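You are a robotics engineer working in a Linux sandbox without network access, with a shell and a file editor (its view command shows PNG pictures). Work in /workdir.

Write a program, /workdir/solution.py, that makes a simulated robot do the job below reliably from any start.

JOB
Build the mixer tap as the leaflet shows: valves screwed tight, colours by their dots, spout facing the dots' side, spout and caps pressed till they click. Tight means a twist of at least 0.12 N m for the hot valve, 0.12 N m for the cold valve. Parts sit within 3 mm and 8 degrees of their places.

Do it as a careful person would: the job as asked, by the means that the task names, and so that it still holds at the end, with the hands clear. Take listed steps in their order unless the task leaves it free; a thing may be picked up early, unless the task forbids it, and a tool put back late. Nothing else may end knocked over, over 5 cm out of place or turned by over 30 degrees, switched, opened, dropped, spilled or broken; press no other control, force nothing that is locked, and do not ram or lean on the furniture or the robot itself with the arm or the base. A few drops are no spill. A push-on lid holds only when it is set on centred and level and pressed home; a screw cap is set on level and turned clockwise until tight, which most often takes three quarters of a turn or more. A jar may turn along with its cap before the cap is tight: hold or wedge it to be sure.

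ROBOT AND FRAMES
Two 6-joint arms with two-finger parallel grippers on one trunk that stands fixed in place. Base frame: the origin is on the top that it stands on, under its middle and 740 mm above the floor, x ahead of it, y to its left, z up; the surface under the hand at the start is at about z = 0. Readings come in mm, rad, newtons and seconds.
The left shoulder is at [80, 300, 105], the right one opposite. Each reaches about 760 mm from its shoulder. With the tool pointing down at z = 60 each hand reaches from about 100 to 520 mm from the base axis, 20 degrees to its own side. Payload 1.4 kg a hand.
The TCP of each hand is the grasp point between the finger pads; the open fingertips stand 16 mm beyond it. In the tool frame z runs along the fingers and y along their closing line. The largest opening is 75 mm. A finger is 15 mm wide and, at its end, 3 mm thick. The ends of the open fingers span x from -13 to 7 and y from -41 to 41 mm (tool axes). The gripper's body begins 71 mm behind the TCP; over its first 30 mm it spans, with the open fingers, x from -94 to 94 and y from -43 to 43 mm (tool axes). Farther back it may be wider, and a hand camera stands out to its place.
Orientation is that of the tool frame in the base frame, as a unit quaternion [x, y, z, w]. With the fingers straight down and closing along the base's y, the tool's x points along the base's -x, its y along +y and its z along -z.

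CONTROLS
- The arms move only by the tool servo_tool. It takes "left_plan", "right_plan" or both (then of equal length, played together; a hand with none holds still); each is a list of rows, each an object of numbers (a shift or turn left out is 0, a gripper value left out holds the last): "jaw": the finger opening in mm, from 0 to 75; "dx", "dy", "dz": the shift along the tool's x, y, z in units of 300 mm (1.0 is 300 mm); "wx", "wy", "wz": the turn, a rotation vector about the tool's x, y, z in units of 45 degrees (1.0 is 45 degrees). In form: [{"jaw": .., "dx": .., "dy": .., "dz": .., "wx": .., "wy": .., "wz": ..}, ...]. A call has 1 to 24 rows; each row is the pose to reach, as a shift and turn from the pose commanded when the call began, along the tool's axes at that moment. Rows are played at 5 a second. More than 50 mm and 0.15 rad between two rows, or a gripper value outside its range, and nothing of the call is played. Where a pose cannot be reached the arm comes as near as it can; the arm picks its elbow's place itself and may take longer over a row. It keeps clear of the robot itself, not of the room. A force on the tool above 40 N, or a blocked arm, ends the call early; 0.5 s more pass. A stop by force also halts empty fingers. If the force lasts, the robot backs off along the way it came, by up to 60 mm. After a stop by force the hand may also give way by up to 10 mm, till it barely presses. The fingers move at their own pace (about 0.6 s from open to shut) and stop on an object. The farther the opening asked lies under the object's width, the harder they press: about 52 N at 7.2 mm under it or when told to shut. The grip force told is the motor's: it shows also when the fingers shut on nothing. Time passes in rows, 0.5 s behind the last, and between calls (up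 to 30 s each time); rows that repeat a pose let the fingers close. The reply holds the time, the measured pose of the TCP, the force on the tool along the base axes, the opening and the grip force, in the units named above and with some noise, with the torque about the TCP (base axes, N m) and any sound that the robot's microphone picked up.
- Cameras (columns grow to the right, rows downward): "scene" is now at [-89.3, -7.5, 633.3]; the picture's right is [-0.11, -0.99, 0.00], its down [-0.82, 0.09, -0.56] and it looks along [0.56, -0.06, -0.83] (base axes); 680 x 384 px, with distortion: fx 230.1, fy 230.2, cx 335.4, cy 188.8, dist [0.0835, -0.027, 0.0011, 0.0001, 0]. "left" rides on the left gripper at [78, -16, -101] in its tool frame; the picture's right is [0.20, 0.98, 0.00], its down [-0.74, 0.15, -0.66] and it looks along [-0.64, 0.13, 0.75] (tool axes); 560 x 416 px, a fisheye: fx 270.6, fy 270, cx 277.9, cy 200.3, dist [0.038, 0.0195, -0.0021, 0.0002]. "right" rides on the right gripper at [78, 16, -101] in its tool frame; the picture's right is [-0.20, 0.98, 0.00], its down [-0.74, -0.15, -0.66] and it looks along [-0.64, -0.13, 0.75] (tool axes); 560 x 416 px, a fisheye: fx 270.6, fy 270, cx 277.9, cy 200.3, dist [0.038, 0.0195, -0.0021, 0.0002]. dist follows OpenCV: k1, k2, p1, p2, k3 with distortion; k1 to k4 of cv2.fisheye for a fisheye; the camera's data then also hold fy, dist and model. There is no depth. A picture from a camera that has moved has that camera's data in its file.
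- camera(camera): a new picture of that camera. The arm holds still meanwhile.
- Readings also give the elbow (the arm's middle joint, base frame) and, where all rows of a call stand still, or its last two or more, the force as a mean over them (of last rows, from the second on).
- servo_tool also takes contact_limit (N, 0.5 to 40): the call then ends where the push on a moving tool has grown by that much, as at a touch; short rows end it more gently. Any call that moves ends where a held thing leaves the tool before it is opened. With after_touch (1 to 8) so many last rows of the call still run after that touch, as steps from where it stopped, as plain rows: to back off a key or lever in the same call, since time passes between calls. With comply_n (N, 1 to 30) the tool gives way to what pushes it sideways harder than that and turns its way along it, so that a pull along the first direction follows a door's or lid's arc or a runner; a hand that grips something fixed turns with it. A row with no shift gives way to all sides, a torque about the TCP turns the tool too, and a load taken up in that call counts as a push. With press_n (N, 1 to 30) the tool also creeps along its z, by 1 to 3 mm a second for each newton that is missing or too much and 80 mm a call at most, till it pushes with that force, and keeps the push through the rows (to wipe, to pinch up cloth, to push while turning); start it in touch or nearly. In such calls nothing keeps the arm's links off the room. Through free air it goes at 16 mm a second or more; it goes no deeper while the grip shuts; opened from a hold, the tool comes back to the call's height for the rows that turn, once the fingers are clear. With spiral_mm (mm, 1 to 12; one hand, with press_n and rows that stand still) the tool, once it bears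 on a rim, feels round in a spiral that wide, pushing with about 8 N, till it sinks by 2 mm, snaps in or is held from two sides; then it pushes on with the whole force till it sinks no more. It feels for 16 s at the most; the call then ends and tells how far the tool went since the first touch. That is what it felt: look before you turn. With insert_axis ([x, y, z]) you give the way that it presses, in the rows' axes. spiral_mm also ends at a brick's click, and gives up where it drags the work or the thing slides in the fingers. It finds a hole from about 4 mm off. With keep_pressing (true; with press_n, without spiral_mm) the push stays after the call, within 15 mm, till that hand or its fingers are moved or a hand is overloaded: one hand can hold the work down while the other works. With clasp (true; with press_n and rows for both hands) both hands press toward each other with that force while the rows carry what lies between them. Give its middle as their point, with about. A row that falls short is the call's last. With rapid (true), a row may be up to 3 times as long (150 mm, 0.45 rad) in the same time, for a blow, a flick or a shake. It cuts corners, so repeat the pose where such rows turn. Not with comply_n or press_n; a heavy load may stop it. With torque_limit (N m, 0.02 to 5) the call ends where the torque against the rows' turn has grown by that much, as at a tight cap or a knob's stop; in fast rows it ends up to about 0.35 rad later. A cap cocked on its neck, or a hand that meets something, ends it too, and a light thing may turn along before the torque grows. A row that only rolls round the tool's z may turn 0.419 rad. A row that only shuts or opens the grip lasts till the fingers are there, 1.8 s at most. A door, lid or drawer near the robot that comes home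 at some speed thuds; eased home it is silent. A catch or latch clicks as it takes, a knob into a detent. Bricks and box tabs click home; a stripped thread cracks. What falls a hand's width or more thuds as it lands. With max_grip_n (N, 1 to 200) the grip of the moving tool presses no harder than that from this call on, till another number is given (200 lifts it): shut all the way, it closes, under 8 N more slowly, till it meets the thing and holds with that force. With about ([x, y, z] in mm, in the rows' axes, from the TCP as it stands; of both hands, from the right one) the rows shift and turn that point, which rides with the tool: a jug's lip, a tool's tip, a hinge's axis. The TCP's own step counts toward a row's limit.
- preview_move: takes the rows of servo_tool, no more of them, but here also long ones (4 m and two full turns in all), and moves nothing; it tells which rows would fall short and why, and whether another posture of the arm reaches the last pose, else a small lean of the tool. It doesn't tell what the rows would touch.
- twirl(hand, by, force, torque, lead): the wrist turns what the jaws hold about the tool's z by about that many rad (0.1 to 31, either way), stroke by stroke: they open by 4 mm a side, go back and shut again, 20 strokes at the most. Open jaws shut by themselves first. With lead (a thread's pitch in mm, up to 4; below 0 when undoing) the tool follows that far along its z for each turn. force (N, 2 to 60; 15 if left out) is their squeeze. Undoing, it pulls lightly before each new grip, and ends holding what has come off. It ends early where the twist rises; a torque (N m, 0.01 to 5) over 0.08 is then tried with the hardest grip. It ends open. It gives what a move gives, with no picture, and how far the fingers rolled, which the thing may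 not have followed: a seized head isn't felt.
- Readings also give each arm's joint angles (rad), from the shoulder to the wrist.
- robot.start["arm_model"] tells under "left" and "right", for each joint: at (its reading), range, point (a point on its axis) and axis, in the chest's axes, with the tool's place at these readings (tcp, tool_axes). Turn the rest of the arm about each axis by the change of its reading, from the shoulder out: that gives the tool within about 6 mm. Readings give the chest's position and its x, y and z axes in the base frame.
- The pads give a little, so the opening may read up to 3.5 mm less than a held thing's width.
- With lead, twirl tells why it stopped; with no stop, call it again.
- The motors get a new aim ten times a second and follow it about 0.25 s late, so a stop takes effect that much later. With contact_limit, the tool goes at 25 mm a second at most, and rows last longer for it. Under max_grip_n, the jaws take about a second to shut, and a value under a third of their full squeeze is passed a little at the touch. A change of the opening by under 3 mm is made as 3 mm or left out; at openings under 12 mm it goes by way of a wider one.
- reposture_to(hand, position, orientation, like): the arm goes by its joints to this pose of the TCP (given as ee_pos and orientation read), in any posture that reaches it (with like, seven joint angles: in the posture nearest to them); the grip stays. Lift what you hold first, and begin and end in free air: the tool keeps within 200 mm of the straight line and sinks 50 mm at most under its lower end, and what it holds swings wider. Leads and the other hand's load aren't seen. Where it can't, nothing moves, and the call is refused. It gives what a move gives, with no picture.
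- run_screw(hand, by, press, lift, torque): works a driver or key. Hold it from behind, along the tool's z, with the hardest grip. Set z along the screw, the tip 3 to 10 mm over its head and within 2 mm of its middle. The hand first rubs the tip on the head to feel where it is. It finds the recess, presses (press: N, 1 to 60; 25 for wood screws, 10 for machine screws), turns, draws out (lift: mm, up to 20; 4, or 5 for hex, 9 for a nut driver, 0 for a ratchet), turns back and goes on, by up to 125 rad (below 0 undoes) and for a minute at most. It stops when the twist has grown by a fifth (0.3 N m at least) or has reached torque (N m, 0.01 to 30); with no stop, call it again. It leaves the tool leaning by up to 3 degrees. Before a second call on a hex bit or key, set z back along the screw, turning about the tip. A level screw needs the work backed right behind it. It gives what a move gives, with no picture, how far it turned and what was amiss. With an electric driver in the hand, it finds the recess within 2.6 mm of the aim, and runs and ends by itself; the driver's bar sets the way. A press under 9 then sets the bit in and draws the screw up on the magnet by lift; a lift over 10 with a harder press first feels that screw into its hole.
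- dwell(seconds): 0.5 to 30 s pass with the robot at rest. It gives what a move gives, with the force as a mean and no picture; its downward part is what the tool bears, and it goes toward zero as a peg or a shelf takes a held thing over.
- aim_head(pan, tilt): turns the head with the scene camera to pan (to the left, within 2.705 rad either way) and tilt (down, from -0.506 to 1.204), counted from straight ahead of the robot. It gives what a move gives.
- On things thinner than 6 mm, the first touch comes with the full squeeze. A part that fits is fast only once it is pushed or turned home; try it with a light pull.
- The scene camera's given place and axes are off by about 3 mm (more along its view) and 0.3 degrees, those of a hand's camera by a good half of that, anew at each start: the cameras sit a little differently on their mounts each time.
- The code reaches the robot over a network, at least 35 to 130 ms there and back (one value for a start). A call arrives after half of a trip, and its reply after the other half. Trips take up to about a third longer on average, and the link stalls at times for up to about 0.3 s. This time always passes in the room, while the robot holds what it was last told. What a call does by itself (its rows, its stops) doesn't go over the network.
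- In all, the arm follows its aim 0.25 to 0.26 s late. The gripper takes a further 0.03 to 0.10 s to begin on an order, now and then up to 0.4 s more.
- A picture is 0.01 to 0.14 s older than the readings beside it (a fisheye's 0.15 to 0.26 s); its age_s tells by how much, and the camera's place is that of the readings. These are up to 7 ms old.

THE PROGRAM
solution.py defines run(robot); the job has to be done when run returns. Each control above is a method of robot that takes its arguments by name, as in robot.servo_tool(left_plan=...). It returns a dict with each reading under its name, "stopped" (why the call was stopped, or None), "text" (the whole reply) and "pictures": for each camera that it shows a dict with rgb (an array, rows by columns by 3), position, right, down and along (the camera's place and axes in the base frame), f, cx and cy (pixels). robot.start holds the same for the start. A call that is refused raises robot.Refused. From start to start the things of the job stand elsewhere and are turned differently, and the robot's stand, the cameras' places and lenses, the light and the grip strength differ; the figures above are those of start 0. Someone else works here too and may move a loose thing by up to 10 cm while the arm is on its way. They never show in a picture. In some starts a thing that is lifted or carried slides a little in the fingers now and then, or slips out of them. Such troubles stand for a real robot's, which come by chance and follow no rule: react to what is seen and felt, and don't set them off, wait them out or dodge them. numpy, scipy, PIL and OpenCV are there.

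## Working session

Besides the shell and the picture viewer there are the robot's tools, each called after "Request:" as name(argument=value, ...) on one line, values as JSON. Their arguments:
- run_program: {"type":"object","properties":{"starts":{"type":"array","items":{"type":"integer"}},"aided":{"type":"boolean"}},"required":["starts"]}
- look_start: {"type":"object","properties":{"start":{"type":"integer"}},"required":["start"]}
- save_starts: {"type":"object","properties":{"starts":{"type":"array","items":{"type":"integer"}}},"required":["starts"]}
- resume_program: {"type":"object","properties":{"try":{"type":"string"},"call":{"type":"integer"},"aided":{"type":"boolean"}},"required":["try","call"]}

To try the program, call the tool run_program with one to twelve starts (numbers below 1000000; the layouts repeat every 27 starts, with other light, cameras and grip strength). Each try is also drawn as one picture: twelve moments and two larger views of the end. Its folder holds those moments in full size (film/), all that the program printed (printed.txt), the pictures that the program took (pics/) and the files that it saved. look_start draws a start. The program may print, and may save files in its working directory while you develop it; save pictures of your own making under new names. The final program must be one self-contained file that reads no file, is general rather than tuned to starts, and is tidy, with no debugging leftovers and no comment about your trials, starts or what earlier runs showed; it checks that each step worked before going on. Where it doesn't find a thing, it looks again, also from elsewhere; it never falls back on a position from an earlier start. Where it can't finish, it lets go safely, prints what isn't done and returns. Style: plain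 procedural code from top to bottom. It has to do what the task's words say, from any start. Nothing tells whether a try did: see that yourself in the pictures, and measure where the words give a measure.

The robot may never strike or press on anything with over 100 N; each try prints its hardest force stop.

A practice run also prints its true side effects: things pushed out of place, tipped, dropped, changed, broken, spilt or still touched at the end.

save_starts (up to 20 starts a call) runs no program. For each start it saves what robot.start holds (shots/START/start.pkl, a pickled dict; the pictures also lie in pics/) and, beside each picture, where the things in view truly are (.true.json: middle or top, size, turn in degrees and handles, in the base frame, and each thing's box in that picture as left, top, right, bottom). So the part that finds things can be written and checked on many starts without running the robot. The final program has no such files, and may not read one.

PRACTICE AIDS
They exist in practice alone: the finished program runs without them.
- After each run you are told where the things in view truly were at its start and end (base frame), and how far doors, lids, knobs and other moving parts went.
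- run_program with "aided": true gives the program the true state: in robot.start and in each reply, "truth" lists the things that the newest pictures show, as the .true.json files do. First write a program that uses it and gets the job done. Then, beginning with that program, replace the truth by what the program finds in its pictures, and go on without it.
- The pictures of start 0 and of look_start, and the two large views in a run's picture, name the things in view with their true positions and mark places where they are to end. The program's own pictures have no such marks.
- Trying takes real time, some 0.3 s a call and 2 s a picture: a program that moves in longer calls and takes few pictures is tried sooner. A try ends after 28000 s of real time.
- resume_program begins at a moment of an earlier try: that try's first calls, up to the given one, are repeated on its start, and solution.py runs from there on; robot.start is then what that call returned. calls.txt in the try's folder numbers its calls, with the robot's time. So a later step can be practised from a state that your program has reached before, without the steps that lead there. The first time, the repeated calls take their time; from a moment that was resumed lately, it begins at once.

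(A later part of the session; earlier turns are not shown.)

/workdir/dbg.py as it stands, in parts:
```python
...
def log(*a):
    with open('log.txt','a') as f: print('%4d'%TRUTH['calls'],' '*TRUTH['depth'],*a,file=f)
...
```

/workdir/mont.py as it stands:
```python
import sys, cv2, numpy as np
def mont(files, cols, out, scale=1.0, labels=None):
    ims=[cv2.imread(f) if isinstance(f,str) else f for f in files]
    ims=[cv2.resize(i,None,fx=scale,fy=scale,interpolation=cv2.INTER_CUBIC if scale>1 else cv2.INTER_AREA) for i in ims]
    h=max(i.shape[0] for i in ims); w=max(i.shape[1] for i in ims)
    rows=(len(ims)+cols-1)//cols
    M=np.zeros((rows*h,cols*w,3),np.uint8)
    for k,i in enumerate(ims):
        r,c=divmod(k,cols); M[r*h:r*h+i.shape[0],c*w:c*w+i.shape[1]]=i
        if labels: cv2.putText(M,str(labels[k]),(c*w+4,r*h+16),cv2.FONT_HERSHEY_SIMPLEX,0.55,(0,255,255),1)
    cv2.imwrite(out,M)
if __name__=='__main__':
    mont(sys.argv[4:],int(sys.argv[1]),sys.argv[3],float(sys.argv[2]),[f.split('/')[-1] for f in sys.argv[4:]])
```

```bash
cd /workdir; cat src/g_outline.py; cat src/i_calibrate.py
```

```text
# ------------------------------------------------------------------ outlines

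# An outline is a table of rows: point, tangent, outward direction, and the kind of step the picture shows there.
PLAIN, WARM, RED, BLUE, DARK = range(5)
COLOUR = {"hot": RED, "cold": BLUE, None: PLAIN}
# Profiles of the round parts: pairs of height and radius, from the foot up.
PROFILES = {
    "thread": [(0, 0), (0, 8), (1, 8.75), (18.5, 8.75)],
    "nut": [(19, 8.75), (19, 12.5), (21, 12.5), (34, 11.8), (34, 6.5)],
    "collar": [(34.5, 6.5), (45.8, 6.5), (45.8, 3)],
    "stem": [(46.5, 3), (68.5, 3), (70, 2), (70, 0)],
    "cover": [(0, 0), (0, 18.3), (16, 18.3), (22, 15.5), (26, 9.5), (26, 6.8)],
    "hub": [(0, 0), (0, 11), (17, 11), (17, 4.2)],
    "spoke": [(13, 3.6), (23, 5), (27, 4.8), (28.5, 3.5), (28.5, 0)],
    "cap": [(0, 0), (0, 9.3), (9.8, 9.3), (12.3, 5), (12.3, 0)],
    "bulb": [(0, 0), (0, 10), (18, 10), (18, 15), (28, 15), (35, 9)],
    "outlet": [(76, 0), (76, 10.3), (90, 10.3), (90, 9)],
}


def outline(P, tangent, outward, kind):
    return np.column_stack([P, np.broadcast_to(tangent, P.shape), np.broadcast_to(outward, P.shape), np.full(len(P), kind)])


def straight(a, b, outward, kind, gap):
    count = max(1, int(length(b - a) / gap + 0.5))
    return outline(a + (np.arange(count)[:, None] + 0.5) / count * (b - a), unit(b - a), outward, kind)


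def ring(centre, radius, kind, gap=2.5):
    outward = circle(1, 0, max(10, int(2 * np.pi * radius / gap)))
    return outline(centre + radius * outward, np.cross(UP, outward), outward, kind)


def box_outline(eye, centre, half, kind):
    rows, axis = [], np.eye(3)
    for i, j, k in ((0, 1, 2), (1, 2, 0), (2, 0, 1)):
        for a, b in ((1, 1), (1, -1), (-1, 1), (-1, -1)):
            if (a * (eye - centre)[i] > half[i]) != (b * (eye - centre)[j] > half[j]):
                middle = centre + a * half[i] * axis[i] + b * half[j] * axis[j]
                rows.append(straight(middle - half[k] * axis[k], middle + half[k] * axis[k], a * axis[i] + b * axis[j], kind, 5))
    return np.vstack(rows)


def lathe(eye, profile, kind, pose=(np.zeros(3), np.eye(3)), gap=1.6):
    """The contour of a round body as seen from the eye."""
    eye = (eye - pose[0]) @ pose[1]
    profile, rows = np.array(profile, float), [np.zeros((0, 10))]
    normals = unit(np.diff(profile, axis=0) * [1, -1])
    for (z, r), (z2, r2), (out, up) in zip(profile, profile[1:], normals):
        cosine = (r * out - up * (eye[2] - z)) / (out * np.hypot(*eye[:2]) + 1e-9)
        for angle in np.arctan2(eye[1], eye[0]) + np.arccos([cosine] if abs(cosine) < 1 else []) * np.array([[1], [-1]]):
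            for way in rot(2, angle)[:, :, 0]:
                rows.append(straight(r * way + z * UP, r2 * way + z2 * UP, out * way + up * UP, kind, gap))
    for (z, r), below, above in zip(profile[1:], normals, normals[1:]):
        edge = ring(z * UP, r, kind, gap)
        faces = [normal[0] * edge[:, 6:9] + normal[1] * UP for normal in (below, above)]
        facing = [((eye - edge[:, :3]) * face).sum(1) > 0 for face in faces]
        edge[:, 6:9] = faces[0] + faces[1]
        rows.append(edge[(facing[0] != facing[1]) & (below[0] * above[1] > below[1] * above[0])])
    rows = np.vstack(rows)
    return np.c_[pose[0] + rows[:, :3] @ pose[1].T, rows[:, 3:6] @ pose[1].T, rows[:, 6:9] @ pose[1].T, rows[:, 9]]


def outline_of(kind, side, eye):
    """What a thing shows of its edges, in its own frame, to an eye given in that frame."""
    if kind == "board":
        rows = [box_outline(eye, 7.5 * UP, [134.5, 54.4, 7.5], WARM)]
        rows += [ring(np.array([x, -40.8, 15]), 9.85, colour) for x, colour in ((-75, RED), (75, BLUE))]
        rows += [ring(screw, 3.85, PLAIN) for screw in patch([-122.2, 122.2], [-42, 42], 15.5)]
        rows += [ring(np.array([x, 0, SOCKET_TOP]), r, PLAIN, 3.5) for x in SOCKET_X.values() for r in (19.05, 9.7 if x else 10.5)]
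    elif kind == "block":
        rows = [box_outline(eye, 13 * UP, [75, 30, 13], WARM)] + [ring(np.array([x, 0, 26]), 10.5, DARK) for x in BLOCK_HOLES]
    elif kind == "valve":
        rows = [lathe(eye, PROFILES[name], WARM) for name in ("thread", "nut", "stem")]
        rows += [lathe(eye, PROFILES["collar"], COLOUR[side])]
    elif kind == "handle":
        rows = [lathe(eye, PROFILES["spoke"], PLAIN, (8.5 * UP, rot(2, a) @ rot(1, np.pi / 2))) for a in YAWS[::6]]
        rows += [lathe(eye, PROFILES["hub"], PLAIN), ring(17 * UP, 4.2, DARK, 1.6)]
    elif kind == "spout":
        line = np.vstack([SPOUT_LINE[:1], SPOUT_ARC, SPOUT_LINE[-1:] + 15 * UP])
        rows = [lathe(eye, [(0, 9), (length(b - a), 9)], PLAIN, (a, turn_onto(UP, b - a)), 3) for a, b in zip(line, line[1:])]
        rows += [lathe(eye, PROFILES["bulb"], PLAIN), lathe(eye, PROFILES["outlet"], PLAIN, (SPOUT_ARC[-1] * FLAT, np.eye(3)))]
    elif kind == "cover":
        rows = [lathe(eye, PROFILES["cover"], PLAIN), ring(26 * UP, 6.8, DARK, 0.8)]
    else:
        rows = [lathe(eye, PROFILES["cap"], COLOUR[side], gap=1.2)]
    return np.vstack(rows)


def edge_response(picture, uv, normal, kind, width=0.6):
    """The strength of the step across each outline point, where it is of the kind expected."""
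    inner, outer = (sample(picture["image"], uv + sign * width * normal, cv2.INTER_CUBIC) for sign in (-1, 1))
    step = length(inner - outer)
    a, b = uv - (width + 1.4) * normal, uv + (width + 1.4) * normal
    warm, red = (sample(picture[name], a) - sample(picture[name], b) for name in ("warm", "red"))
    gate = np.select([kind == WARM, kind == RED, kind == BLUE, kind == DARK],
                     [warm / 0.08, red / 0.1, -warm / 0.1, (outer - inner).sum(-1) / (step + 1e-6)], 1.0)
    return step * np.clip(gate, 0, 1) * usable(picture, a) * usable(picture, b)


def visible_outline(picture, kind, side, pose, others):
    """Points, pixels, outward normals in the picture and kinds of those outline points that the camera can see."""
    rows = outline_of(kind, side, (picture["eye"] - pose[0]) @ pose[1])
    P = pose[0] + rows[:, :3] @ pose[1].T
    uv = project(picture, P)
    along, outward = (project(picture, P + 0.05 * rows[:, i:i + 3] @ pose[1].T) - uv for i in (3, 6))
    normal = unit(along[:, ::-1] * [-1, 1])
    normal *= np.where((normal * outward).sum(1) < 0, -1, 1)[:, None]
    seen = usable(picture, uv + 2 * normal) & usable(picture, uv - 2 * normal) & (length(along) > 0.01)
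    core = [(c, np.maximum(half - 0.5, 0), R, max(r - 1.6, 0)) for c, half, R, r in moved(SOLIDS[kind], pose)]
    seen[seen] = ~hidden(picture["eye"], P[seen], core + others)
    return P[seen], uv[seen], normal[seen], rows[seen, 9]


def nudged(pose, change):
    return pose[0] + change[:3], turn(change[3:]) @ pose[1]


def doubt(pose, pivot, shifts, turns, axes=np.eye(3)):
    """Covariance of a pose that may be shifted along, and turned about, axes through a pivot."""
    spread = np.block([[axes, -np.cross(np.eye(3), pose[0] - pivot) @ axes], [np.zeros((3, 3)), axes]])
    return spread @ np.diag(np.r_[np.broadcast_to(shifts, 3), np.radians(np.broadcast_to(turns, 3))] ** 2) @ spread.T


def fit_outline(picture, kind, side, pose, cov, others, change=np.zeros(6), reaches=(6, 4, 2.5, 1.5, 1.5)):
    """Moves a pose, as far as its covariance allows, till the thing's outline lies on the picture's edges."""
    prior = np.linalg.inv(cov)
    for reach in reaches:
        now = nudged(pose, change)
        P, uv, normal, kinds = visible_outline(picture, kind, side, now, others)
        if len(P) < 8:
            return dict(pose=pose, info=0 * prior, support=0, share=0, strain=0, merit=-99)
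        steps, i = np.arange(-reach - 0.5, reach + 0.6, 0.25), np.arange(len(P))
        response = edge_response(picture, uv[:, None] + steps[:, None] * normal[:, None], normal[:, None], kinds[:, None])
        middle = response[:, 1:-1]
        peaks = middle * ((middle >= response[:, :-2]) & (middle > response[:, 2:]))
        j = (np.sqrt(peaks) * np.exp(-0.5 * (steps[1:-1] / reach) ** 2)).argmax(1)
        a, b, c = response[i, j], response[i, j + 1], response[i, j + 2]
        offset = steps[j + 1] + 0.125 * np.clip((a - c) / np.minimum(a - 2 * b + c, -1e-9), -1, 1)
        weight = ramp(peaks[i, j], 0.04, 0.19)
        slope = np.stack([((project(picture, P + 0.05 * e) - uv) * normal).sum(1) / 0.05 for e in np.eye(3)], 1)
        J = np.c_[slope, np.cross(P - now[0], slope)]
        step, scale = np.zeros(6), max(0.5, reach / 3.5)
        for _ in range(6):
            w = 0.25 * weight / (1 + ((offset - J @ step) / scale) ** 2) ** 1.5 / scale ** 2
            info = J.T @ (J * w[:, None])
            step = np.linalg.solve(info + prior, J.T @ (w * offset) - prior @ change)
        change = np.r_[change[:3] + step[:3], turn_vector(turn(step[3:]) @ turn(change[3:]))]
    support, strain = (weight * np.exp(-0.5 * ((offset - J @ step) / 0.7) ** 2)).sum(), change @ prior @ change
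    return dict(pose=nudged(pose, change), info=info, support=support, share=support / len(P), strain=strain,
                merit=support - 0.35 * len(P) - strain / 2)


def seek_outline(picture, kind, side, pose, cov, others, reach, count=3):
    """Fits an outline from the few shifts in the picture, up to reach pixels, at which it lies best on edges."""
    P, uv, normal, kinds = visible_outline(picture, kind, side, pose, others)
    if len(P) < 8:
        return fit_outline(picture, kind, side, pose, cov, others)
    P, uv, normal, kinds = (values[::len(P) // 130 + 1] for values in (P, uv, normal, kinds))
    shifts = np.stack(np.meshgrid(*[np.arange(-reach, reach + 0.1, 2.0)] * 2), -1)
    response = np.minimum(edge_response(picture, uv + shifts[:, :, None], normal, kinds, 1.5), 0.5)
    score = (response @ np.where(kinds == PLAIN, 0.4, 1)).astype(np.float32)
    peaks = score >= cv2.dilate(score, np.ones((5, 5)))
    slope = np.stack([(project(picture, P + 0.05 * e) - uv) / 0.05 for e in np.eye(3)], -1)
    J = np.concatenate([slope, np.cross((P - pose[0])[:, None], slope)], -1).mean(0)
    gain = cov @ J.T @ np.linalg.inv(J @ cov @ J.T + np.eye(2))
    fits = [fit_outline(picture, kind, side, pose, cov, others, gain @ shift)
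            for shift in shifts[peaks][np.argsort(-score[peaks])[:count]]]
    return max(fits, key=lambda fit: fit["merit"])


# ------------------------------------------------------------------ hand camera views and calibration

FIX_SPREAD = np.r_[np.radians([0.7, 0.7, 1.0, 3.5, 3.5, 3.5]), [4.0] * 3, [1.5, 1.5, 2.5], np.radians([0.2] * 3)]


def view_options(hand, target, near, far, *without):
    """Joint readings from which the hand's camera sees a point past the fingers, each with a score."""
    count = 12000
    axes = turn(RANDOM.normal(0, 0.55, (count, 3)) * FLAT) @ tool_axes(RANDOM.uniform(-np.pi, np.pi, count), 0)
    sight = RANDOM.uniform([-0.52, -0.45, 1], [-0.22, 0.45, 1], (count, 3))
    distance = RANDOM.uniform(near, far, count)
    eye = target - distance[:, None] * (axes @ unit(sight)[..., None])[..., 0]
    q, room = joints_for(hand, (eye - axes @ ARM[hand]["mount"][0], axes))
    score = 2 * unit(eye - target)[:, 2] - distance / 200 - np.abs(sight[:, 1]) - 5
    for barred in ARM[hand]["barred"]:
        room[length((q - barred) * LEVERS) < 45] = 0
    good = np.nonzero((room > 0.04) & (eye[:, 2] > 0.3 * distance))[0][:600]
    if len(good):
        margin, slack = (14, 0.02) if ARM[hand]["calibrated"] else (35, 0.08)
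        good = good[(clearance(hand, q[good], 75, obstacles(hand), slack=slack) > [margin + WORLD["clutter"], margin]).all(1)]
    blocking = obstacles(hand, *without) + arm_mount(hand)[:1]
    spots = target + np.vstack([circle(16, 0, 4), np.zeros(3)])
    shown = np.mean([~hidden(eye[good], np.tile(spot, (len(good), 1)), blocking, 6) for spot in spots], 0)
    return q[good], score[good] + 3 * shown


def solve_calibration():
    """Fits the board's place and both arms' errors to all the views of the board so far."""
    views, guess = WORLD["board_views"], WORLD["board_guess"]

    def unpack(x):
        fixes = {}
        for hand, values in zip(SIDE, (x[3:18], x[18:])):
            fixes[hand] = fix = values * FIX_SPREAD
            fix[6:9] -= forward(hand, HOME + fix[:6])[0][0] - forward(hand, HOME)[0][0]
        return (guess[0] + 5 * x[:3] * FLAT, rot(2, 0.02 * x[2]) @ guess[1]), fixes

    groups = {hand: [np.array(values) for values in zip(*[view[1:] for view in views if view[0] == hand])] for hand in SIDE}

    def misfit(x):
        board, fixes = unpack(x)
        terms = [x]
        for hand, group in groups.items():
            if group:
                q, p, R, whiten = group
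                seen = chain(true_camera(hand, q, fixes[hand]), (p, R))
                error = (whiten @ np.c_[seen[0] - board[0], turn_vector(seen[1] @ board[1].T)][..., None])[..., 0]
                size = (error ** 2).sum(1, keepdims=True) / 12 + 1e-9
                terms.append((error * np.sqrt(np.log1p(size) / size)).ravel())
        return np.concatenate(terms)

    WORLD["solution"] = least_squares(misfit, WORLD.get("solution", np.zeros(33)), max_nfev=25).x
    board, fixes = unpack(WORLD["solution"])
    WORLD["board"] = WORLD["fixtures"]["board"] = board
    for hand in SIDE:
        ARM[hand]["fix"] = fixes[hand]


def note_board(picture, fit):
    """Adds a fit of the board to the calibration."""
    hand = picture["camera"]
    noise = doubt(fit["pose"], true_pose(hand, picture["q"])[0], 0.6, 0.2)
    cov = noise + np.linalg.inv(fit["info"] + np.diag([1e-3] * 3 + [30] * 3))
    seen = chain(inverse((picture["eye"], picture["axes"])), fit["pose"])
    WORLD["board_views"].append((hand, picture["q"], *seen, np.linalg.cholesky(np.linalg.inv(cov)).T))
    solve_calibration()
    place_camera(picture)


def held_solids(picture):
    held = ARM[picture["camera"]]["held"]
    return moved(SOLIDS[held["kind"]], chain(true_pose(picture["camera"], picture["q"]), held["in_hand"])) if held else []


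def measure_board(picture, rough):
    """The board as one picture shows it, or None. Before an arm is calibrated it may be far from where it is expected."""
    board, others = WORLD["board"], table_solids(WORLD["board"]) + held_solids(picture)
    if rough:
        starts = [pose for _, pose in locate([picture], "board", board[0], 90, 3, yaw_of(board[1]) + np.radians(np.arange(-12, 13, 2)))]
        fits = [seek_outline(picture, "board", None, pose, doubt(pose, board[0], 12, 4), others, 10) for pose in starts]
        fits.append(seek_outline(picture, "board", None, board, doubt(board, picture["eye"], 10, 3.5), others, 40))
    else:
        fits = [seek_outline(picture, "board", None, board, doubt(board, picture["eye"], 3, 1), others, 8, 2)]
    fit = max(fits, key=lambda fit: fit["support"])
    return fit if fit["share"] > 0.58 and fit["support"] > (90 if rough else 45) else None


def calibrate(hand, wanted=8):
    """Looks at the board from postures that differ widely. Returns the pictures, with their cameras corrected."""
    target = WORLD["board"][0] + 70 * UP
    pictures, visited, good = [], [], 0
    for _ in range(2 * wanted):
        q, score = view_options(hand, target, 200 if good else 280, 380)
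        if len(q) < 5:
            q, score = view_options(hand, target, 250, 620)
        if not len(q):
            break
        if visited:
            score = score + 4 * length((q[:, None] - np.array(visited)) * [1, 0.7, 0.7, 1, 1.3, 0.6]).min(1)
        visited.append(q[score.argmax()])
        if not travel(hand, visited[-1], 75):
            continue
        pictures.append(photograph(hand))
        fit = measure_board(pictures[-1], good < 4)
        if fit:
            note_board(pictures[-1], fit)
            good += 1
        if good >= wanted:
            break
    ARM[hand]["calibrated"] = good >= 4
    return pictures
```

```bash
cd /workdir; awk '$1>=508 && $1<=582' runs/037_start7/log.txt | cut -c1-210; echo ------; awk '$1>=318 && $1<=372' runs/037_start9/log.txt | cut -c1-210
```

```text
 511    lower right [ 288.1 -133.6   71.2] t119 6 [-0.  -0.9  0.5] 8 -> True at [ 288.3 -133.5   71.1] F [ 1.3 -0.8  1.7] w 44.2
 512    grip 18.2 at [ 288.6 -133.8   70.7] F [-0.3 -0.9  0.7] w 18.2
 514    grip 18.2 at [ 289.6 -134.8   98.1] F [-0.6 -0.1 -3.2] w 18.2
 515    measure_held pic -> True shift [ 0.2 -0.4 -1.2] turn [-0.6 -0.8 -0.6]
 515   pick_up -> True 
 515   put_in_place right None
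 515    feed right [ 0.  0. 43.] t0
 517     grip 18.2 at [325.4 106.6 136.1] F [ 0.2  0.6 -0.8] w 18.2
 518     measure_held pic -> True shift [-0.1 -0.3 -0. ] turn [-0.  -1.6 -0.7]
 518     board fit 0.66/70 [-1.6  0.7 -0.1] foot [ 2.7  0.3 70.1]
 523     lower right [326.9 108.5 123.9] t121 -> False at [326.8 109.9 128.6] F [ 1.1 -0.4  2.7] w 18.2
 524     grip 18.2 at [326.8 109.9 128.6] F [-0.7 -1.2  1.4] w 18.2
 525     measure_held pic -> True shift [-0.  -0.4  0. ] turn [-0.1 -1.4 -0.8]
 525     board fit 0.62/63 [-1.4  0.3 -0.5] foot [-2.2 -1.6 63.1]
 528     measure_held pic -> True shift [-0.9 -1.   5.1] turn [-0.1 -1.4 -0.8]
 528     board fit 0.64/69 [-0.4 -0.1  0.5] foot [ 1.7 -1.5 68.9]
 534     lower right [327.3 102.7 126.4] t121 -> False at [328.3 104.  128.8] F [-1.6 -1.4 -0.2] w 18.2
 535     PRESS spiral at [328.5 105.9 125.7] F [-1.2 -2.4  8. ] w 18.2 ['the right tool went since the first touch: [0.7, -0.4, -0.2]']
 536     grip 18.2 at [328.5 105.9 125.7] F [-2.2 -3.1  8.5] w 18.2
 537     measure_held pic -> True shift [-2.7 -1.4  5.2] turn [-0.9 -1.9 -1.8]
 537     board None None foot [-12.8  -4.5  61.4]
 542     measure_held pic -> True shift [-2.6 -1.5  6.1] turn [-1.1 -1.8 -1.7]
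 542     board None None foot [ 0.6  0.4 70.8]
 548     lower right [327.1 101.4 125.2] t122 -> True at [326.8 101.2 125.2] F [ 0.8 -0.3 -0.8] w 18.2
 552     lower right [327.1 101.4 108.2] t122 5 -> False at [327.1 102.1 110.7] F [0.5 0.5 3.6] w 18.2
 553     grip 18.2 at [327.  102.2 110.7] F [ 0.1 -0.5  2.5] w 18.2
 554     measure_held pic -> True shift [-1.1 -0.8  6.3] turn [0. 0. 0.]
 554     board None None foot [14.9 13.7 38.6]
 554    feed -> True 
 554    press_home right
 555     PRESS 10 at [326.5 106.4 108.5] F [-1.7 -4.8  7.8] w 18.2 []
 556     PRESS 16 at [327.1 120.3 102.3] F [-4.3  1.2  8.6] w 17.9 []
 557     PRESS 23 at [328.7 117.1  68.9] F [-2.8 -7.6 18.6] w 17.7 []
 558     PRESS 29 at [337.1 129.2  57.2] F [-2.8  0.3 21.2] w 17.7 []
 571    press_home -> False at [337.9 124.2  65.3] F [0.2 8.4 8.8] w 17.7
 578     board None None 
 578    height_on_board pic  spout [328.1 113.8  43. ] t0 -> None 
 580     STOP None ['right hand out of reach, approached as far as the arm can: row 3 (row 3: the arm is stretched; short by 32.0 mm and 0.07 rad)']
------
 318    lower right [-69.2 -84.7  19.5] t142 6 [-0.4 -0.5  0.8] 8 -> True at [-69.3 -83.8  19. ] F [ 0.6 -0.7  0.4] w 75.0
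 319    grip 57.1 at [-70.  -84.4  18.4] F [-2.1  0.7 -0.1] w 57.1
 321    grip 57.1 at [-68.7 -84.7  37.8] F [-0.6 -0.1 -1.4] w 57.1
 322    measure_held pic -> True shift [ 0.  0. -0.] turn [0. 0. 0.]
 322   pick_up -> True 
 322   put_in_place right hot
 322    feed right [-75.   -0.   88.5] t0
 325     grip 57.1 at [339.7 194.2 137.6] F [2.  3.2 0.3] w 57.1
 326     measure_held pic -> True shift [-0.4  0.1  0.4] turn [-0.6  0.1  0.9]
 326     board fit 0.82/80 [1.  0.1 1.4] foot [-72.8  -0.  120. ]
 332     lower right [341.1 195.7 126.5] t142 -> True at [341.8 196.3 126.7] F [ 0.8 -1.2  0.1] w 57.1
 333     lower right [341.  195.9 104. ] t142 5 -> False at [341.5 195.5 125.6] F [1.3 1.5 6.1] w 57.0
 334     grip 57.0 at [341.4 195.5 125.6] F [0.6 2.5 5.3] w 57.0
 335     measure_held pic -> True shift [-0.4  0.1  0.4] turn [-0.4  0.3  1.1]
 335     board fit 0.78/86 [ 0.7 -0.1  0.1] foot [-75.6   0.1 109.5]
 338     measure_held pic -> True shift [ 2.9  0.7 -5.1] turn [-0.3 -0.3  0.7]
 338     board fit 0.81/71 [ 2.8 -1.3  1.3] foot [-72.5  -1.7 120.1]
 344     lower right [347.6 198.  124.2] t143 -> False at [347.5 199.5 127.6] F [-4.5 -7.9 -2.8] w 57.0
 345     STOP stopped in row 10 (right hand): it sank and bears again, or is held from two sides; the commanded pose is now the measured one 
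 345     PRESS spiral at [346.8 202.2 122.8] F [-1. -1.  1.] w 57.0 ['the right tool went since the first touch: [1.3, 1.6, -4.8]', 'stopped in row 10 (right hand): it sank and bears again, or is held from two 
 346     grip 57.0 at [346.1 202.1 122.3] F [-0.5 -0.4  0.9] w 57.0
 347     measure_held pic -> False shift [ 2.9  0.7 -5.1] turn [-0.3 -0.3  0.7]
 347     board fit 0.74/59 [-0.   1.   0.3] foot [-78.9   0.  108.5]
 352     measure_held pic -> False shift [  8.4   1.8 -14. ] turn [-0.3 -0.3  0.7]
 352     board fit 0.78/66 [ 2.1 -2.3 -0.3] foot [-70.6  -2.9 119.8]
 355     STOP None ["right hand out of reach, approached as far as the arm can: row 1 (row 1: the arm can't take that pose from this posture; short by 4.0 mm and 0.0 rad)"]
 357     lower right [354.9 202.9 118.8] t143 -> True at [354.7 202.  118.9] F [-1.1 -1.5 -0.9] w 57.0
 362     lower right [354.7 202.8  96.3] t143 5 -> False at [361.2 204.4  97.1] F [5.1 4.  2.7] w 57.0
 363     grip 57.0 at [361.2 204.3  97. ] F [2.8 4.2 2.1] w 57.0
 364     measure_held pic -> False shift [  8.4   1.8 -14. ] turn [-0.3 -0.3  0.7]
 364     board fit 0.75/82 [-0.9  0.2  0.1] foot [-81.2   7.5  86.6]
 364    feed -> True 
 367     board fit 0.79/92 [-0.1 -0.3  1.1] 
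 367    height_on_board pic  handle [346.3 201.9  88.5] t0 -> None 
 372    look_at [346.3 201.9  97. ] 150 220  handle [346.3 201.9  88.5] t0 -> pic 
 372     board fit 0.80/161 [0.8 0.1 0.8] 
 372    height_on_board pic  handle [346.3 201.9  88.5] t0 -> None 
```

```bash
cd /workdir; cat q11.py; cat viz.py; ls runs | tail -40 | tr '\n' ' '; cat src/e_picture.py
```

```text
from viz import *
from multiprocessing import Pool
def one(run):
  out=[]
  try: S=shots(run)
  except Exception: return out
  T=all_truth(S); sp=[t for t in T if t['name']=='spout']
  if not sp or 'arm' not in S[-1]: return out
  sp=sp[0]; B=rot(2,np.radians(sp['yaw'])); vs=[np.array(t['centre']) for t in T if 'valve' in t['name'] and t['centre'][2] in(75,77) and t['tilt']<2]; last=None
  for s in S:
    if not s['tag'].endswith('feed'): continue
    pic=restore(s); h=s['camera']; held=ARM[h]['held']; kind=held['kind']
    if kind=='spout': continue
    f=measure_board(pic,False)
    if not f: continue
    b=f['pose']; tool=true_pose(h,pic['q']); pose=chain(tool,held['in_hand']); l=chain(inverse(b),pose); side=np.sign(l[0][0])*75
    if l[0][2]<ENTRY_Z[kind]+4 or last==(kind,side): continue
    last=(kind,side)
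    c=[t for t in s['now']['truth'] if KINDS.get(t['name'])==kind and length(np.array(t['centre'])-pose[0]-MIDDLE_Z[kind]*UP)<25]
    if not c: continue
    o=np.array(sp['centre'])*FLAT-B@[200,105,0]+B@[side,0,0]; near=[v*FLAT for v in vs if length(v*FLAT-o)<10]
    if near: o=np.mean(near,0)
    tc=(np.array(c[0]['centre'])-o)@B; sight=unit(pose[0]-pic['eye'])@b[1]
    def err(p):
        l=chain(inverse(b),p); return (l[0]+l[1][:,2]*{'valve':35,'cover':13,'handle':8.5,'cap':6.25}[kind]-[side,0,0]-tc)@sight
    row=[err(chain(tool,held['gripped']))]
    for sg in(2,10):
        fit=seek_outline(pic,kind,held['side'],pose,doubt(pose,tool[0]+tool[1]@PAD,[sg,.6,sg],[1.5,2.5,1.5],tool[1]),table_solids(),8); row.append(err(fit['pose']))
    out.append((kind,run[:3]+'_'+run[9:],s['call'],row,sight[2]))
  return out
if __name__=='__main__':
    runs=sorted(d.split('/')[-1] for a in sys.argv[1:] for d in glob.glob('runs/'+a+'*'))
    with Pool(2) as P: R=sum(P.map(one,runs),[])
    for k in('valve','cover','handle','cap'):
        A=np.array([r[3] for r in R if r[0]==k]); print(k,len(A),'prior/2/10 mean',A.mean(0),'sd',A.std(0))
        print('   ',' '.join('%s(%.0f %.0f %.0f)'%(r[1],*r[3]) for r in R if r[0]==k))
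from off import *
from mont import mont
def shots(run):
    out=[]
    with open(f'/workdir/runs/{run}/shots.pkl','rb') as f:
        while True:
            try: s=pickle.load(f)
            except EOFError: return out
            if isinstance(s,list): return s
            out.append(s)
def at(S,call): return min(S,key=lambda s:abs(s['call']-call))
def restore(s):
    NOW.clear(); NOW.update(s['now'])
    for h in SIDE: ARM[h].update(s['arm'][h])
    WORLD.update(s['world'])
    d=dict(s['data'])
    if 'rgb' not in d: d['rgb']=cv2.imdecode(d['jpg'],1)
    return develop(s['camera'],d)
def all_truth(S):
    return list({(t['name'],tuple(t['centre'])):t for s in S for t in s['now'].get('truth',[])}.values())
def crop(pic,centre,half=40,scale=5,marks=(),gain=1.0):
    u,v=project(pic,centre); k=scale
    M=np.array([[k,0,-k*(u-half)],[0,k,-k*(v-half)]],float)
    im=cv2.warpAffine(np.clip(pic['rgb'][...,::-1]*gain,0,255).astype(np.uint8),M,(int(2*half*k),int(2*half*k)),flags=cv2.INTER_CUBIC)
    for uv,col in marks:
        for p in uv: cv2.circle(im,(int(round((M[0,0]*p[0]+M[0,2])*4)),int(round((M[1,1]*p[1]+M[1,2])*4))),4,col,-1,cv2.LINE_AA,2)
    return im
023_start4 023_start8 024_start22 025_start0 025_start14 025_start16 025_start19 025_start4 025_start8 026_start22 027_start22 028_start1 028_start2 028_start3 028_start5 028_start7 028_start9 029_start0 029_start16 029_start5 030_start16 031_start15 031_start16 031_start4 031_start5 031_start6 031_start8 032_start9 033_start1 033_start15 033_start25 033_start3 034_start1 035_start25 036_start15 037_start1 037_start15 037_start25 037_start7 037_start9 # ------------------------------------------------------------------ pictures

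MIDDLE = np.array([330.0, 0.0, 0.0])


def project(picture, P):
    """Pixels of points given in the base frame."""
    x, y, z = np.moveaxis((P - picture["eye"]) @ picture["axes"], -1, 0)
    k = picture["dist"]
    if picture["model"] == "fisheye":
        r = np.hypot(x, y) + 1e-9
        angle = np.arctan2(r, z)
        a2 = np.minimum(angle, 1.5) ** 2
        scale = angle * (1 + a2 * (k[0] + a2 * (k[1] + a2 * (k[2] + a2 * k[3])))) / r
        u, v = x * scale, y * scale
    else:
        x, y = x / np.maximum(z, 1), y / np.maximum(z, 1)
        r2 = np.minimum(x * x + y * y, 3.5)
        scale = 1 + r2 * (k[0] + r2 * (k[1] + r2 * k[4]))
        u = x * scale + 2 * k[2] * x * y + k[3] * (r2 + 2 * x * x)
        v = y * scale + k[2] * (r2 + 2 * y * y) + 2 * k[3] * x * y
    return np.stack([picture["cx"] + picture["f"] * u, picture["cy"] + picture["fy"] * v], -1)


def sample(image, uv, how=cv2.INTER_LINEAR):
    """The image's values at these pixels; zero outside it."""
    flat = np.clip(uv, -50, 2000).reshape(-1, 2).astype(np.float32)
    values = cv2.remap(image, np.resize(flat, (len(flat) // 1024 + 1, 1024, 2)), None, how)
    return values.reshape((-1,) + image.shape[2:])[:len(flat)].reshape(uv.shape[:-1] + image.shape[2:])


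def usable(picture, uv):
    return sample(picture["open"], uv, cv2.INTER_NEAREST) > 0


def hidden(eye, P, solids, start=2.5):
    """Which points have a solid between them and the eye."""
    span = length(eye - P)
    rays, hit = unit(eye - P), np.zeros(len(P), bool)
    for shape in solids:
        size = length(shape[1] + shape[3] * FLAT)
        t = ((shape[0] - P) * rays).sum(-1)
        k = np.nonzero(~hit & (length(P + t[:, None] * rays - shape[0]) < size) & (t > -size))[0]
        t = np.maximum(t[k] - size, start)
        for _ in range(14):
            if not len(k):
                break
            gap = solid_distance(shape, P[k] + t[:, None] * rays[k])
            hit[k[(gap < 0.05) & (t < span[k])]] = True
            going = (gap >= 0.05) & (gap < 3 * size)
            k, t = k[going], (t + 1.1 * gap + 0.3)[going]
    return hit


def cover_up(picture, balls):
    """Takes the hull of these balls out of the picture's usable area."""
    spokes = unit(np.array([(x, y, z) for x in (-1, 0, 1) for y in (-1, 0, 1) for z in (-1, 0, 1)]))
    P = (balls[:, None, :3] + balls[:, None, 3:] * spokes).reshape(-1, 3)
    P = P[unit(P - picture["eye"]) @ picture["axes"][:, 2] > 0.2]
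    if len(P) > 2:
        cv2.fillConvexPoly(picture["open"], cv2.convexHull(np.round(project(picture, P)).astype(np.int32)), 0)


def place_camera(picture):
    """Sets a hand camera's place from the newest calibration."""
    if picture["camera"] in SIDE:
        picture["eye"], picture["axes"] = true_camera(picture["camera"], picture["q"])


def ramp(values, low, high):
    return np.clip((values - low) / (high - low), 0, 1)


def stuff_maps(picture, level, warm, red):
    """How much each pixel looks like each material, from 0 to 1. Brightness counts against the table nearby."""
    small, spread = level[::4, ::4], picture["f"] * 12 / max(picture["eye"][2], 150)
    grey = (np.abs(cv2.blur(warm, (5, 5))) < 0.03)[::4, ::4] & (picture["open"][::4, ::4] > 0)
    shade = np.ones_like(small)
    for low, high in ((0.5, 1.8), (0.7, 1.35), (0.8, 1.2)):
        weight = (grey & (small > low * shade) & (small < high * shade)).astype(np.float32)
        shade = (cv2.GaussianBlur(weight * small, (0, 0), spread) + 0.004 * shade) / (cv2.GaussianBlur(weight, (0, 0), spread) + 0.004)
    bright = level / cv2.resize(shade, level.shape[::-1])
    light, dark, plain = ramp(bright, 1.12, 1.35), ramp(bright, 0.5, 0.3), ramp(np.abs(warm), 0.13, 0.08)
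    ruddy = ramp(red - 0.55 * warm, 0.02, 0.1) * ramp(red, 0.12, 0.25)
    return dict(table=ramp(np.abs(warm), 0.07, 0.035) * (1 - light) * (1 - dark), metal=np.maximum(light, 0.6 * dark) * plain,
                dark=dark, paper=ramp(bright, 1.2, 1.5) * plain, wood=ramp(warm, 0.06, 0.11) * ramp(warm, 0.3, 0.22), red=ruddy,
                brass=ramp(warm, 0.12, 0.24) * (1 - ruddy), blue=ramp(warm, -0.04, -0.13))


def table_colour(picture, rgb):
    """The colour of the bare table: the largest cool and evenly tinted share of what lies in its plane."""
    P = np.stack(np.meshgrid(np.arange(-50, 800, 11.0), np.arange(-700, 700, 11.0), 0), -1).reshape(-1, 3)
    P = P[usable(picture, project(picture, P)) & (length(P - (WORLD["board"] or (MIDDLE,))[0]) < 450)]
    P = P[~hidden(picture["eye"], P, table_solids())]
    colours = sample(cv2.blur(rgb, (5, 5)), project(picture, P)) if len(P) > 30 else rgb[picture["open"] > 0]
    colours = colours[colours.sum(1) >= np.percentile(colours.sum(1), 15)] + 1
    tint = (colours[:, 0] - colours[:, 2]) / colours.sum(1)
    cool = np.percentile(tint, 25)
    for _ in range(3):
        bare = np.abs(tint - cool) <= max(0.018, np.abs(tint - cool).min())
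        cool = np.median(tint[bare])
    return np.median(colours[bare], 0)


def develop(camera, data):
    """A picture with the robot masked out and the table's colour turned to (1, 1, 1)."""
    given = np.array(data["position"], float), turn(turn_vector(np.array([data["right"], data["down"], data["along"]]).T))
    picture = dict(data, camera=camera, eye=given[0], axes=given[1])
    rgb = data["rgb"].astype(np.float32)
    picture["open"] = np.zeros(rgb.shape[:2], np.uint8)
    picture["open"][2:-2, 2:-2] = 1
    if camera in SIDE:
        rows, columns = np.indices(rgb.shape[:2])
        picture["open"][np.hypot(columns - data["cx"], rows - data["cy"]) > 292] = 0
        picture["q"], tool = joints(camera), chain(given, inverse(ARM[camera]["mount"]))
        balls, count = tool_balls(camera, opening(camera)) + [0, 0, 0, 1.5], len(FINGER)
        balls[:, :3] = tool[0] + balls[:, :3] @ tool[1].T
        for group in (balls[:count], balls[count:2 * count], balls[2 * count:2 * count + 21]):
            cover_up(picture, group)
        place_camera(picture)
    for hand in set(SIDE) - {camera}:
        (p, R), arm = arm_balls(hand, joints(hand))
        links = np.c_[np.vstack([arm_foot(hand) + 30 * UP, arm]), np.r_[45, ARM_RADII]]
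        for i in range(len(links) - 1):
            cover_up(picture, links[i:i + 2])
        balls = tool_balls(hand, opening(hand)) + [0, 0, 0, 6]
        cover_up(picture, np.c_[p + balls[:, :3] @ R.T, balls[:, 3]])
    image = cv2.GaussianBlur(rgb / table_colour(picture, rgb), (0, 0), 0.7)
    total = image.sum(2) + 0.35
    warm, red = (image[..., 0] - image[..., 2]) / total, (image[..., 0] - image[..., 1]) / total
    picture.update(image=image, warm=warm, red=red)
    picture["stuff"] = stuff_maps(picture, image.mean(2), warm, red)
    return picture


def photograph(camera):
    return develop(camera, call("camera", camera=camera)["pictures"][camera])


def note_mounts(start):
    for hand in SIDE:
        data = start["pictures"][hand]
        axes = turn(turn_vector(np.array([data["right"], data["down"], data["along"]]).T))
        ARM[hand]["mount"] = np.array([77.7, -16.1 * SIDE[hand], -101.0]), read_pose(hand)[1].T @ axes
```

```bash
cd /workdir; cat > fs.py <<'E'
import sys,re,glob
for d in sorted(sum([glob.glob('runs/'+a+'*') for a in sys.argv[1:]],[])):
    try: L=open(d+'/log.txt').read().split('\n')
    except Exception: continue
    kind=None; out=[]; cur=None
    for l in L:
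        w=l.split()
        if len(w)<3: continue
        if w[1]=='mount' and w[2]!='->': kind=w[2]
        if w[1]=='feed' and w[2]!='->': cur=[]
        elif w[1]=='feed' and cur is not None: out.append((kind,w[3],cur)); cur=None
        elif cur is not None:
            if w[1]=='lower': cur.append('v' if '-> True' in l else 'x')
            if w[1]=='PRESS': cur.append('S')
            if w[1]=='board' and 'foot' in l: cur.append('(%s%s)'%('?' if 'None' in l else '',l.split('foot')[1].strip(' []').split()[-1]))
    for k,r,c in out:
        if k in('handle','spout') or len(c)>(7 if k=='cap' else 4): print(d[5:],k,r,''.join(c))
E
python3 fs.py 02[5-9] 03 | sort -k2,2 -s | cut -c1-170
```

```text
037_start15 cap True (123.8)vx(109.3)(119.7)vx(107.2)
037_start25 cap True (124.1)vx(109.2)(120.5)vx(107.8)
037_start7 cap True (120.8)vx(108.9)(121.8)x(112.1)(119.7)vx(107.1)
026_start22 handle [378. vxvxvv
026_start22 handle [268.4 vv
028_start1 handle [306.4 (124.4)vv(89.4)
028_start1 handle [198.6 (117.8)vv(89.6)
028_start7 handle [375.1 (121.7)vv(89.3)
028_start7 handle [270.1 (122.3)vv(89.3)
028_start9 handle [339.6 (122.3)vv(88.8)
028_start9 handle [234.6 (122.8)vx(110.2)(122.)vv(88.4)
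033_start1 handle [306.2 (124.8)vv(88.7)
033_start1 handle [199.7 (118.5)vv(89.7)
033_start15 handle [377. (123.2)vv(89.7)
033_start15 handle [271.3 (121.)vv(89.5)
033_start25 handle [375.7 (122.9)vv(88.4)
033_start25 handle [273.2 (120.2)vx(110.)(122.1)vx(109.9)(122.9)vv(90.4)
033_start3 handle [305.4 (122.2)vv(89.9)
033_start3 handle [200. (120.9)vx(109.5)(120.8)vx(109.7)(121.7)vv(89.8)
037_start1 handle True (123.8)vx(87.6)
037_start1 handle True (118.2)vx(87.8)
037_start15 handle True (119.8)vx(88.7)
037_start15 handle True (119.7)vx(87.6)
037_start25 handle True (123.5)vx(88.8)
037_start25 handle True (124.1)vx(88.1)
037_start7 handle True (121.8)vv(87.9)
037_start7 handle True (123.3)vv(88.)
037_start9 handle True (120.)vx(109.5)(120.1)xS(108.5)(119.8)vx(86.6)
037_start9 handle True (124.3)vx(88.4)
037_start9 handle True (121.9)vx(88.)
027_start22 spout [327. (71.6)x(61.5)(70.)vv(?43.6)
037_start1 spout True (68.8)x(58.5)(70.7)xS(?61.9)(69.)xS(?43.2)
037_start15 spout True (?72.1)x(62.7)(?68.5)vx(43.)
037_start25 spout True (73.2)vx(?42.9)
037_start7 spout True (70.1)x(63.1)(68.9)xS(?61.4)(?70.8)vx(?38.6)
037_start9 spout True (71.6)vx(?43.3)
028_start1 valve [207. (69.5)vx(60.3)(71.1)vx(61.)(69.7)vx(?63.4)(70.3)vv(49.5)
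028_start2 valve [377.6 (69.4)x(62.3)(69.4)vv(49.5)
028_start5 valve [415.9 (67.1)vx(60.3)(70.4)x(61.8)(70.3)x(61.6)(69.9)vv(47.3)
028_start7 valve [267.1 (66.4)x(60.8)(70.6)vv(47.3)
028_start9 valve [231.6 (71.2)x(66.4)(70.5)x(59.9)(73.9)vx(59.9)(70.4)vv(49.6)
033_start1 valve [294.5 (70.3)vx(?60.2)(70.5)vv(49.6)
033_start25 valve [267.6 (67.8)x(63.3)(70.)x(64.6)(68.2)x(64.8)(70.1)x(63.8)(69.7)x(65.5)(66.7)vx(49.4)
033_start3 valve [205.3 (71.5)vx(60.5)(70.3)vv(48.)
037_start1 valve True (?69.4)x(60.7)(?69.2)xS(45.9)
037_start1 valve True (?72.2)x(59.)(?71.)xS(46.1)
037_start25 valve True (71.5)vx(55.3)(68.5)xS(48.5)
037_start25 valve True (67.4)x(64.6)(69.)xS(63.1)(66.4)vv(44.6)
037_start9 valve True (67.)x(65.5)(69.8)xS(45.7)
```

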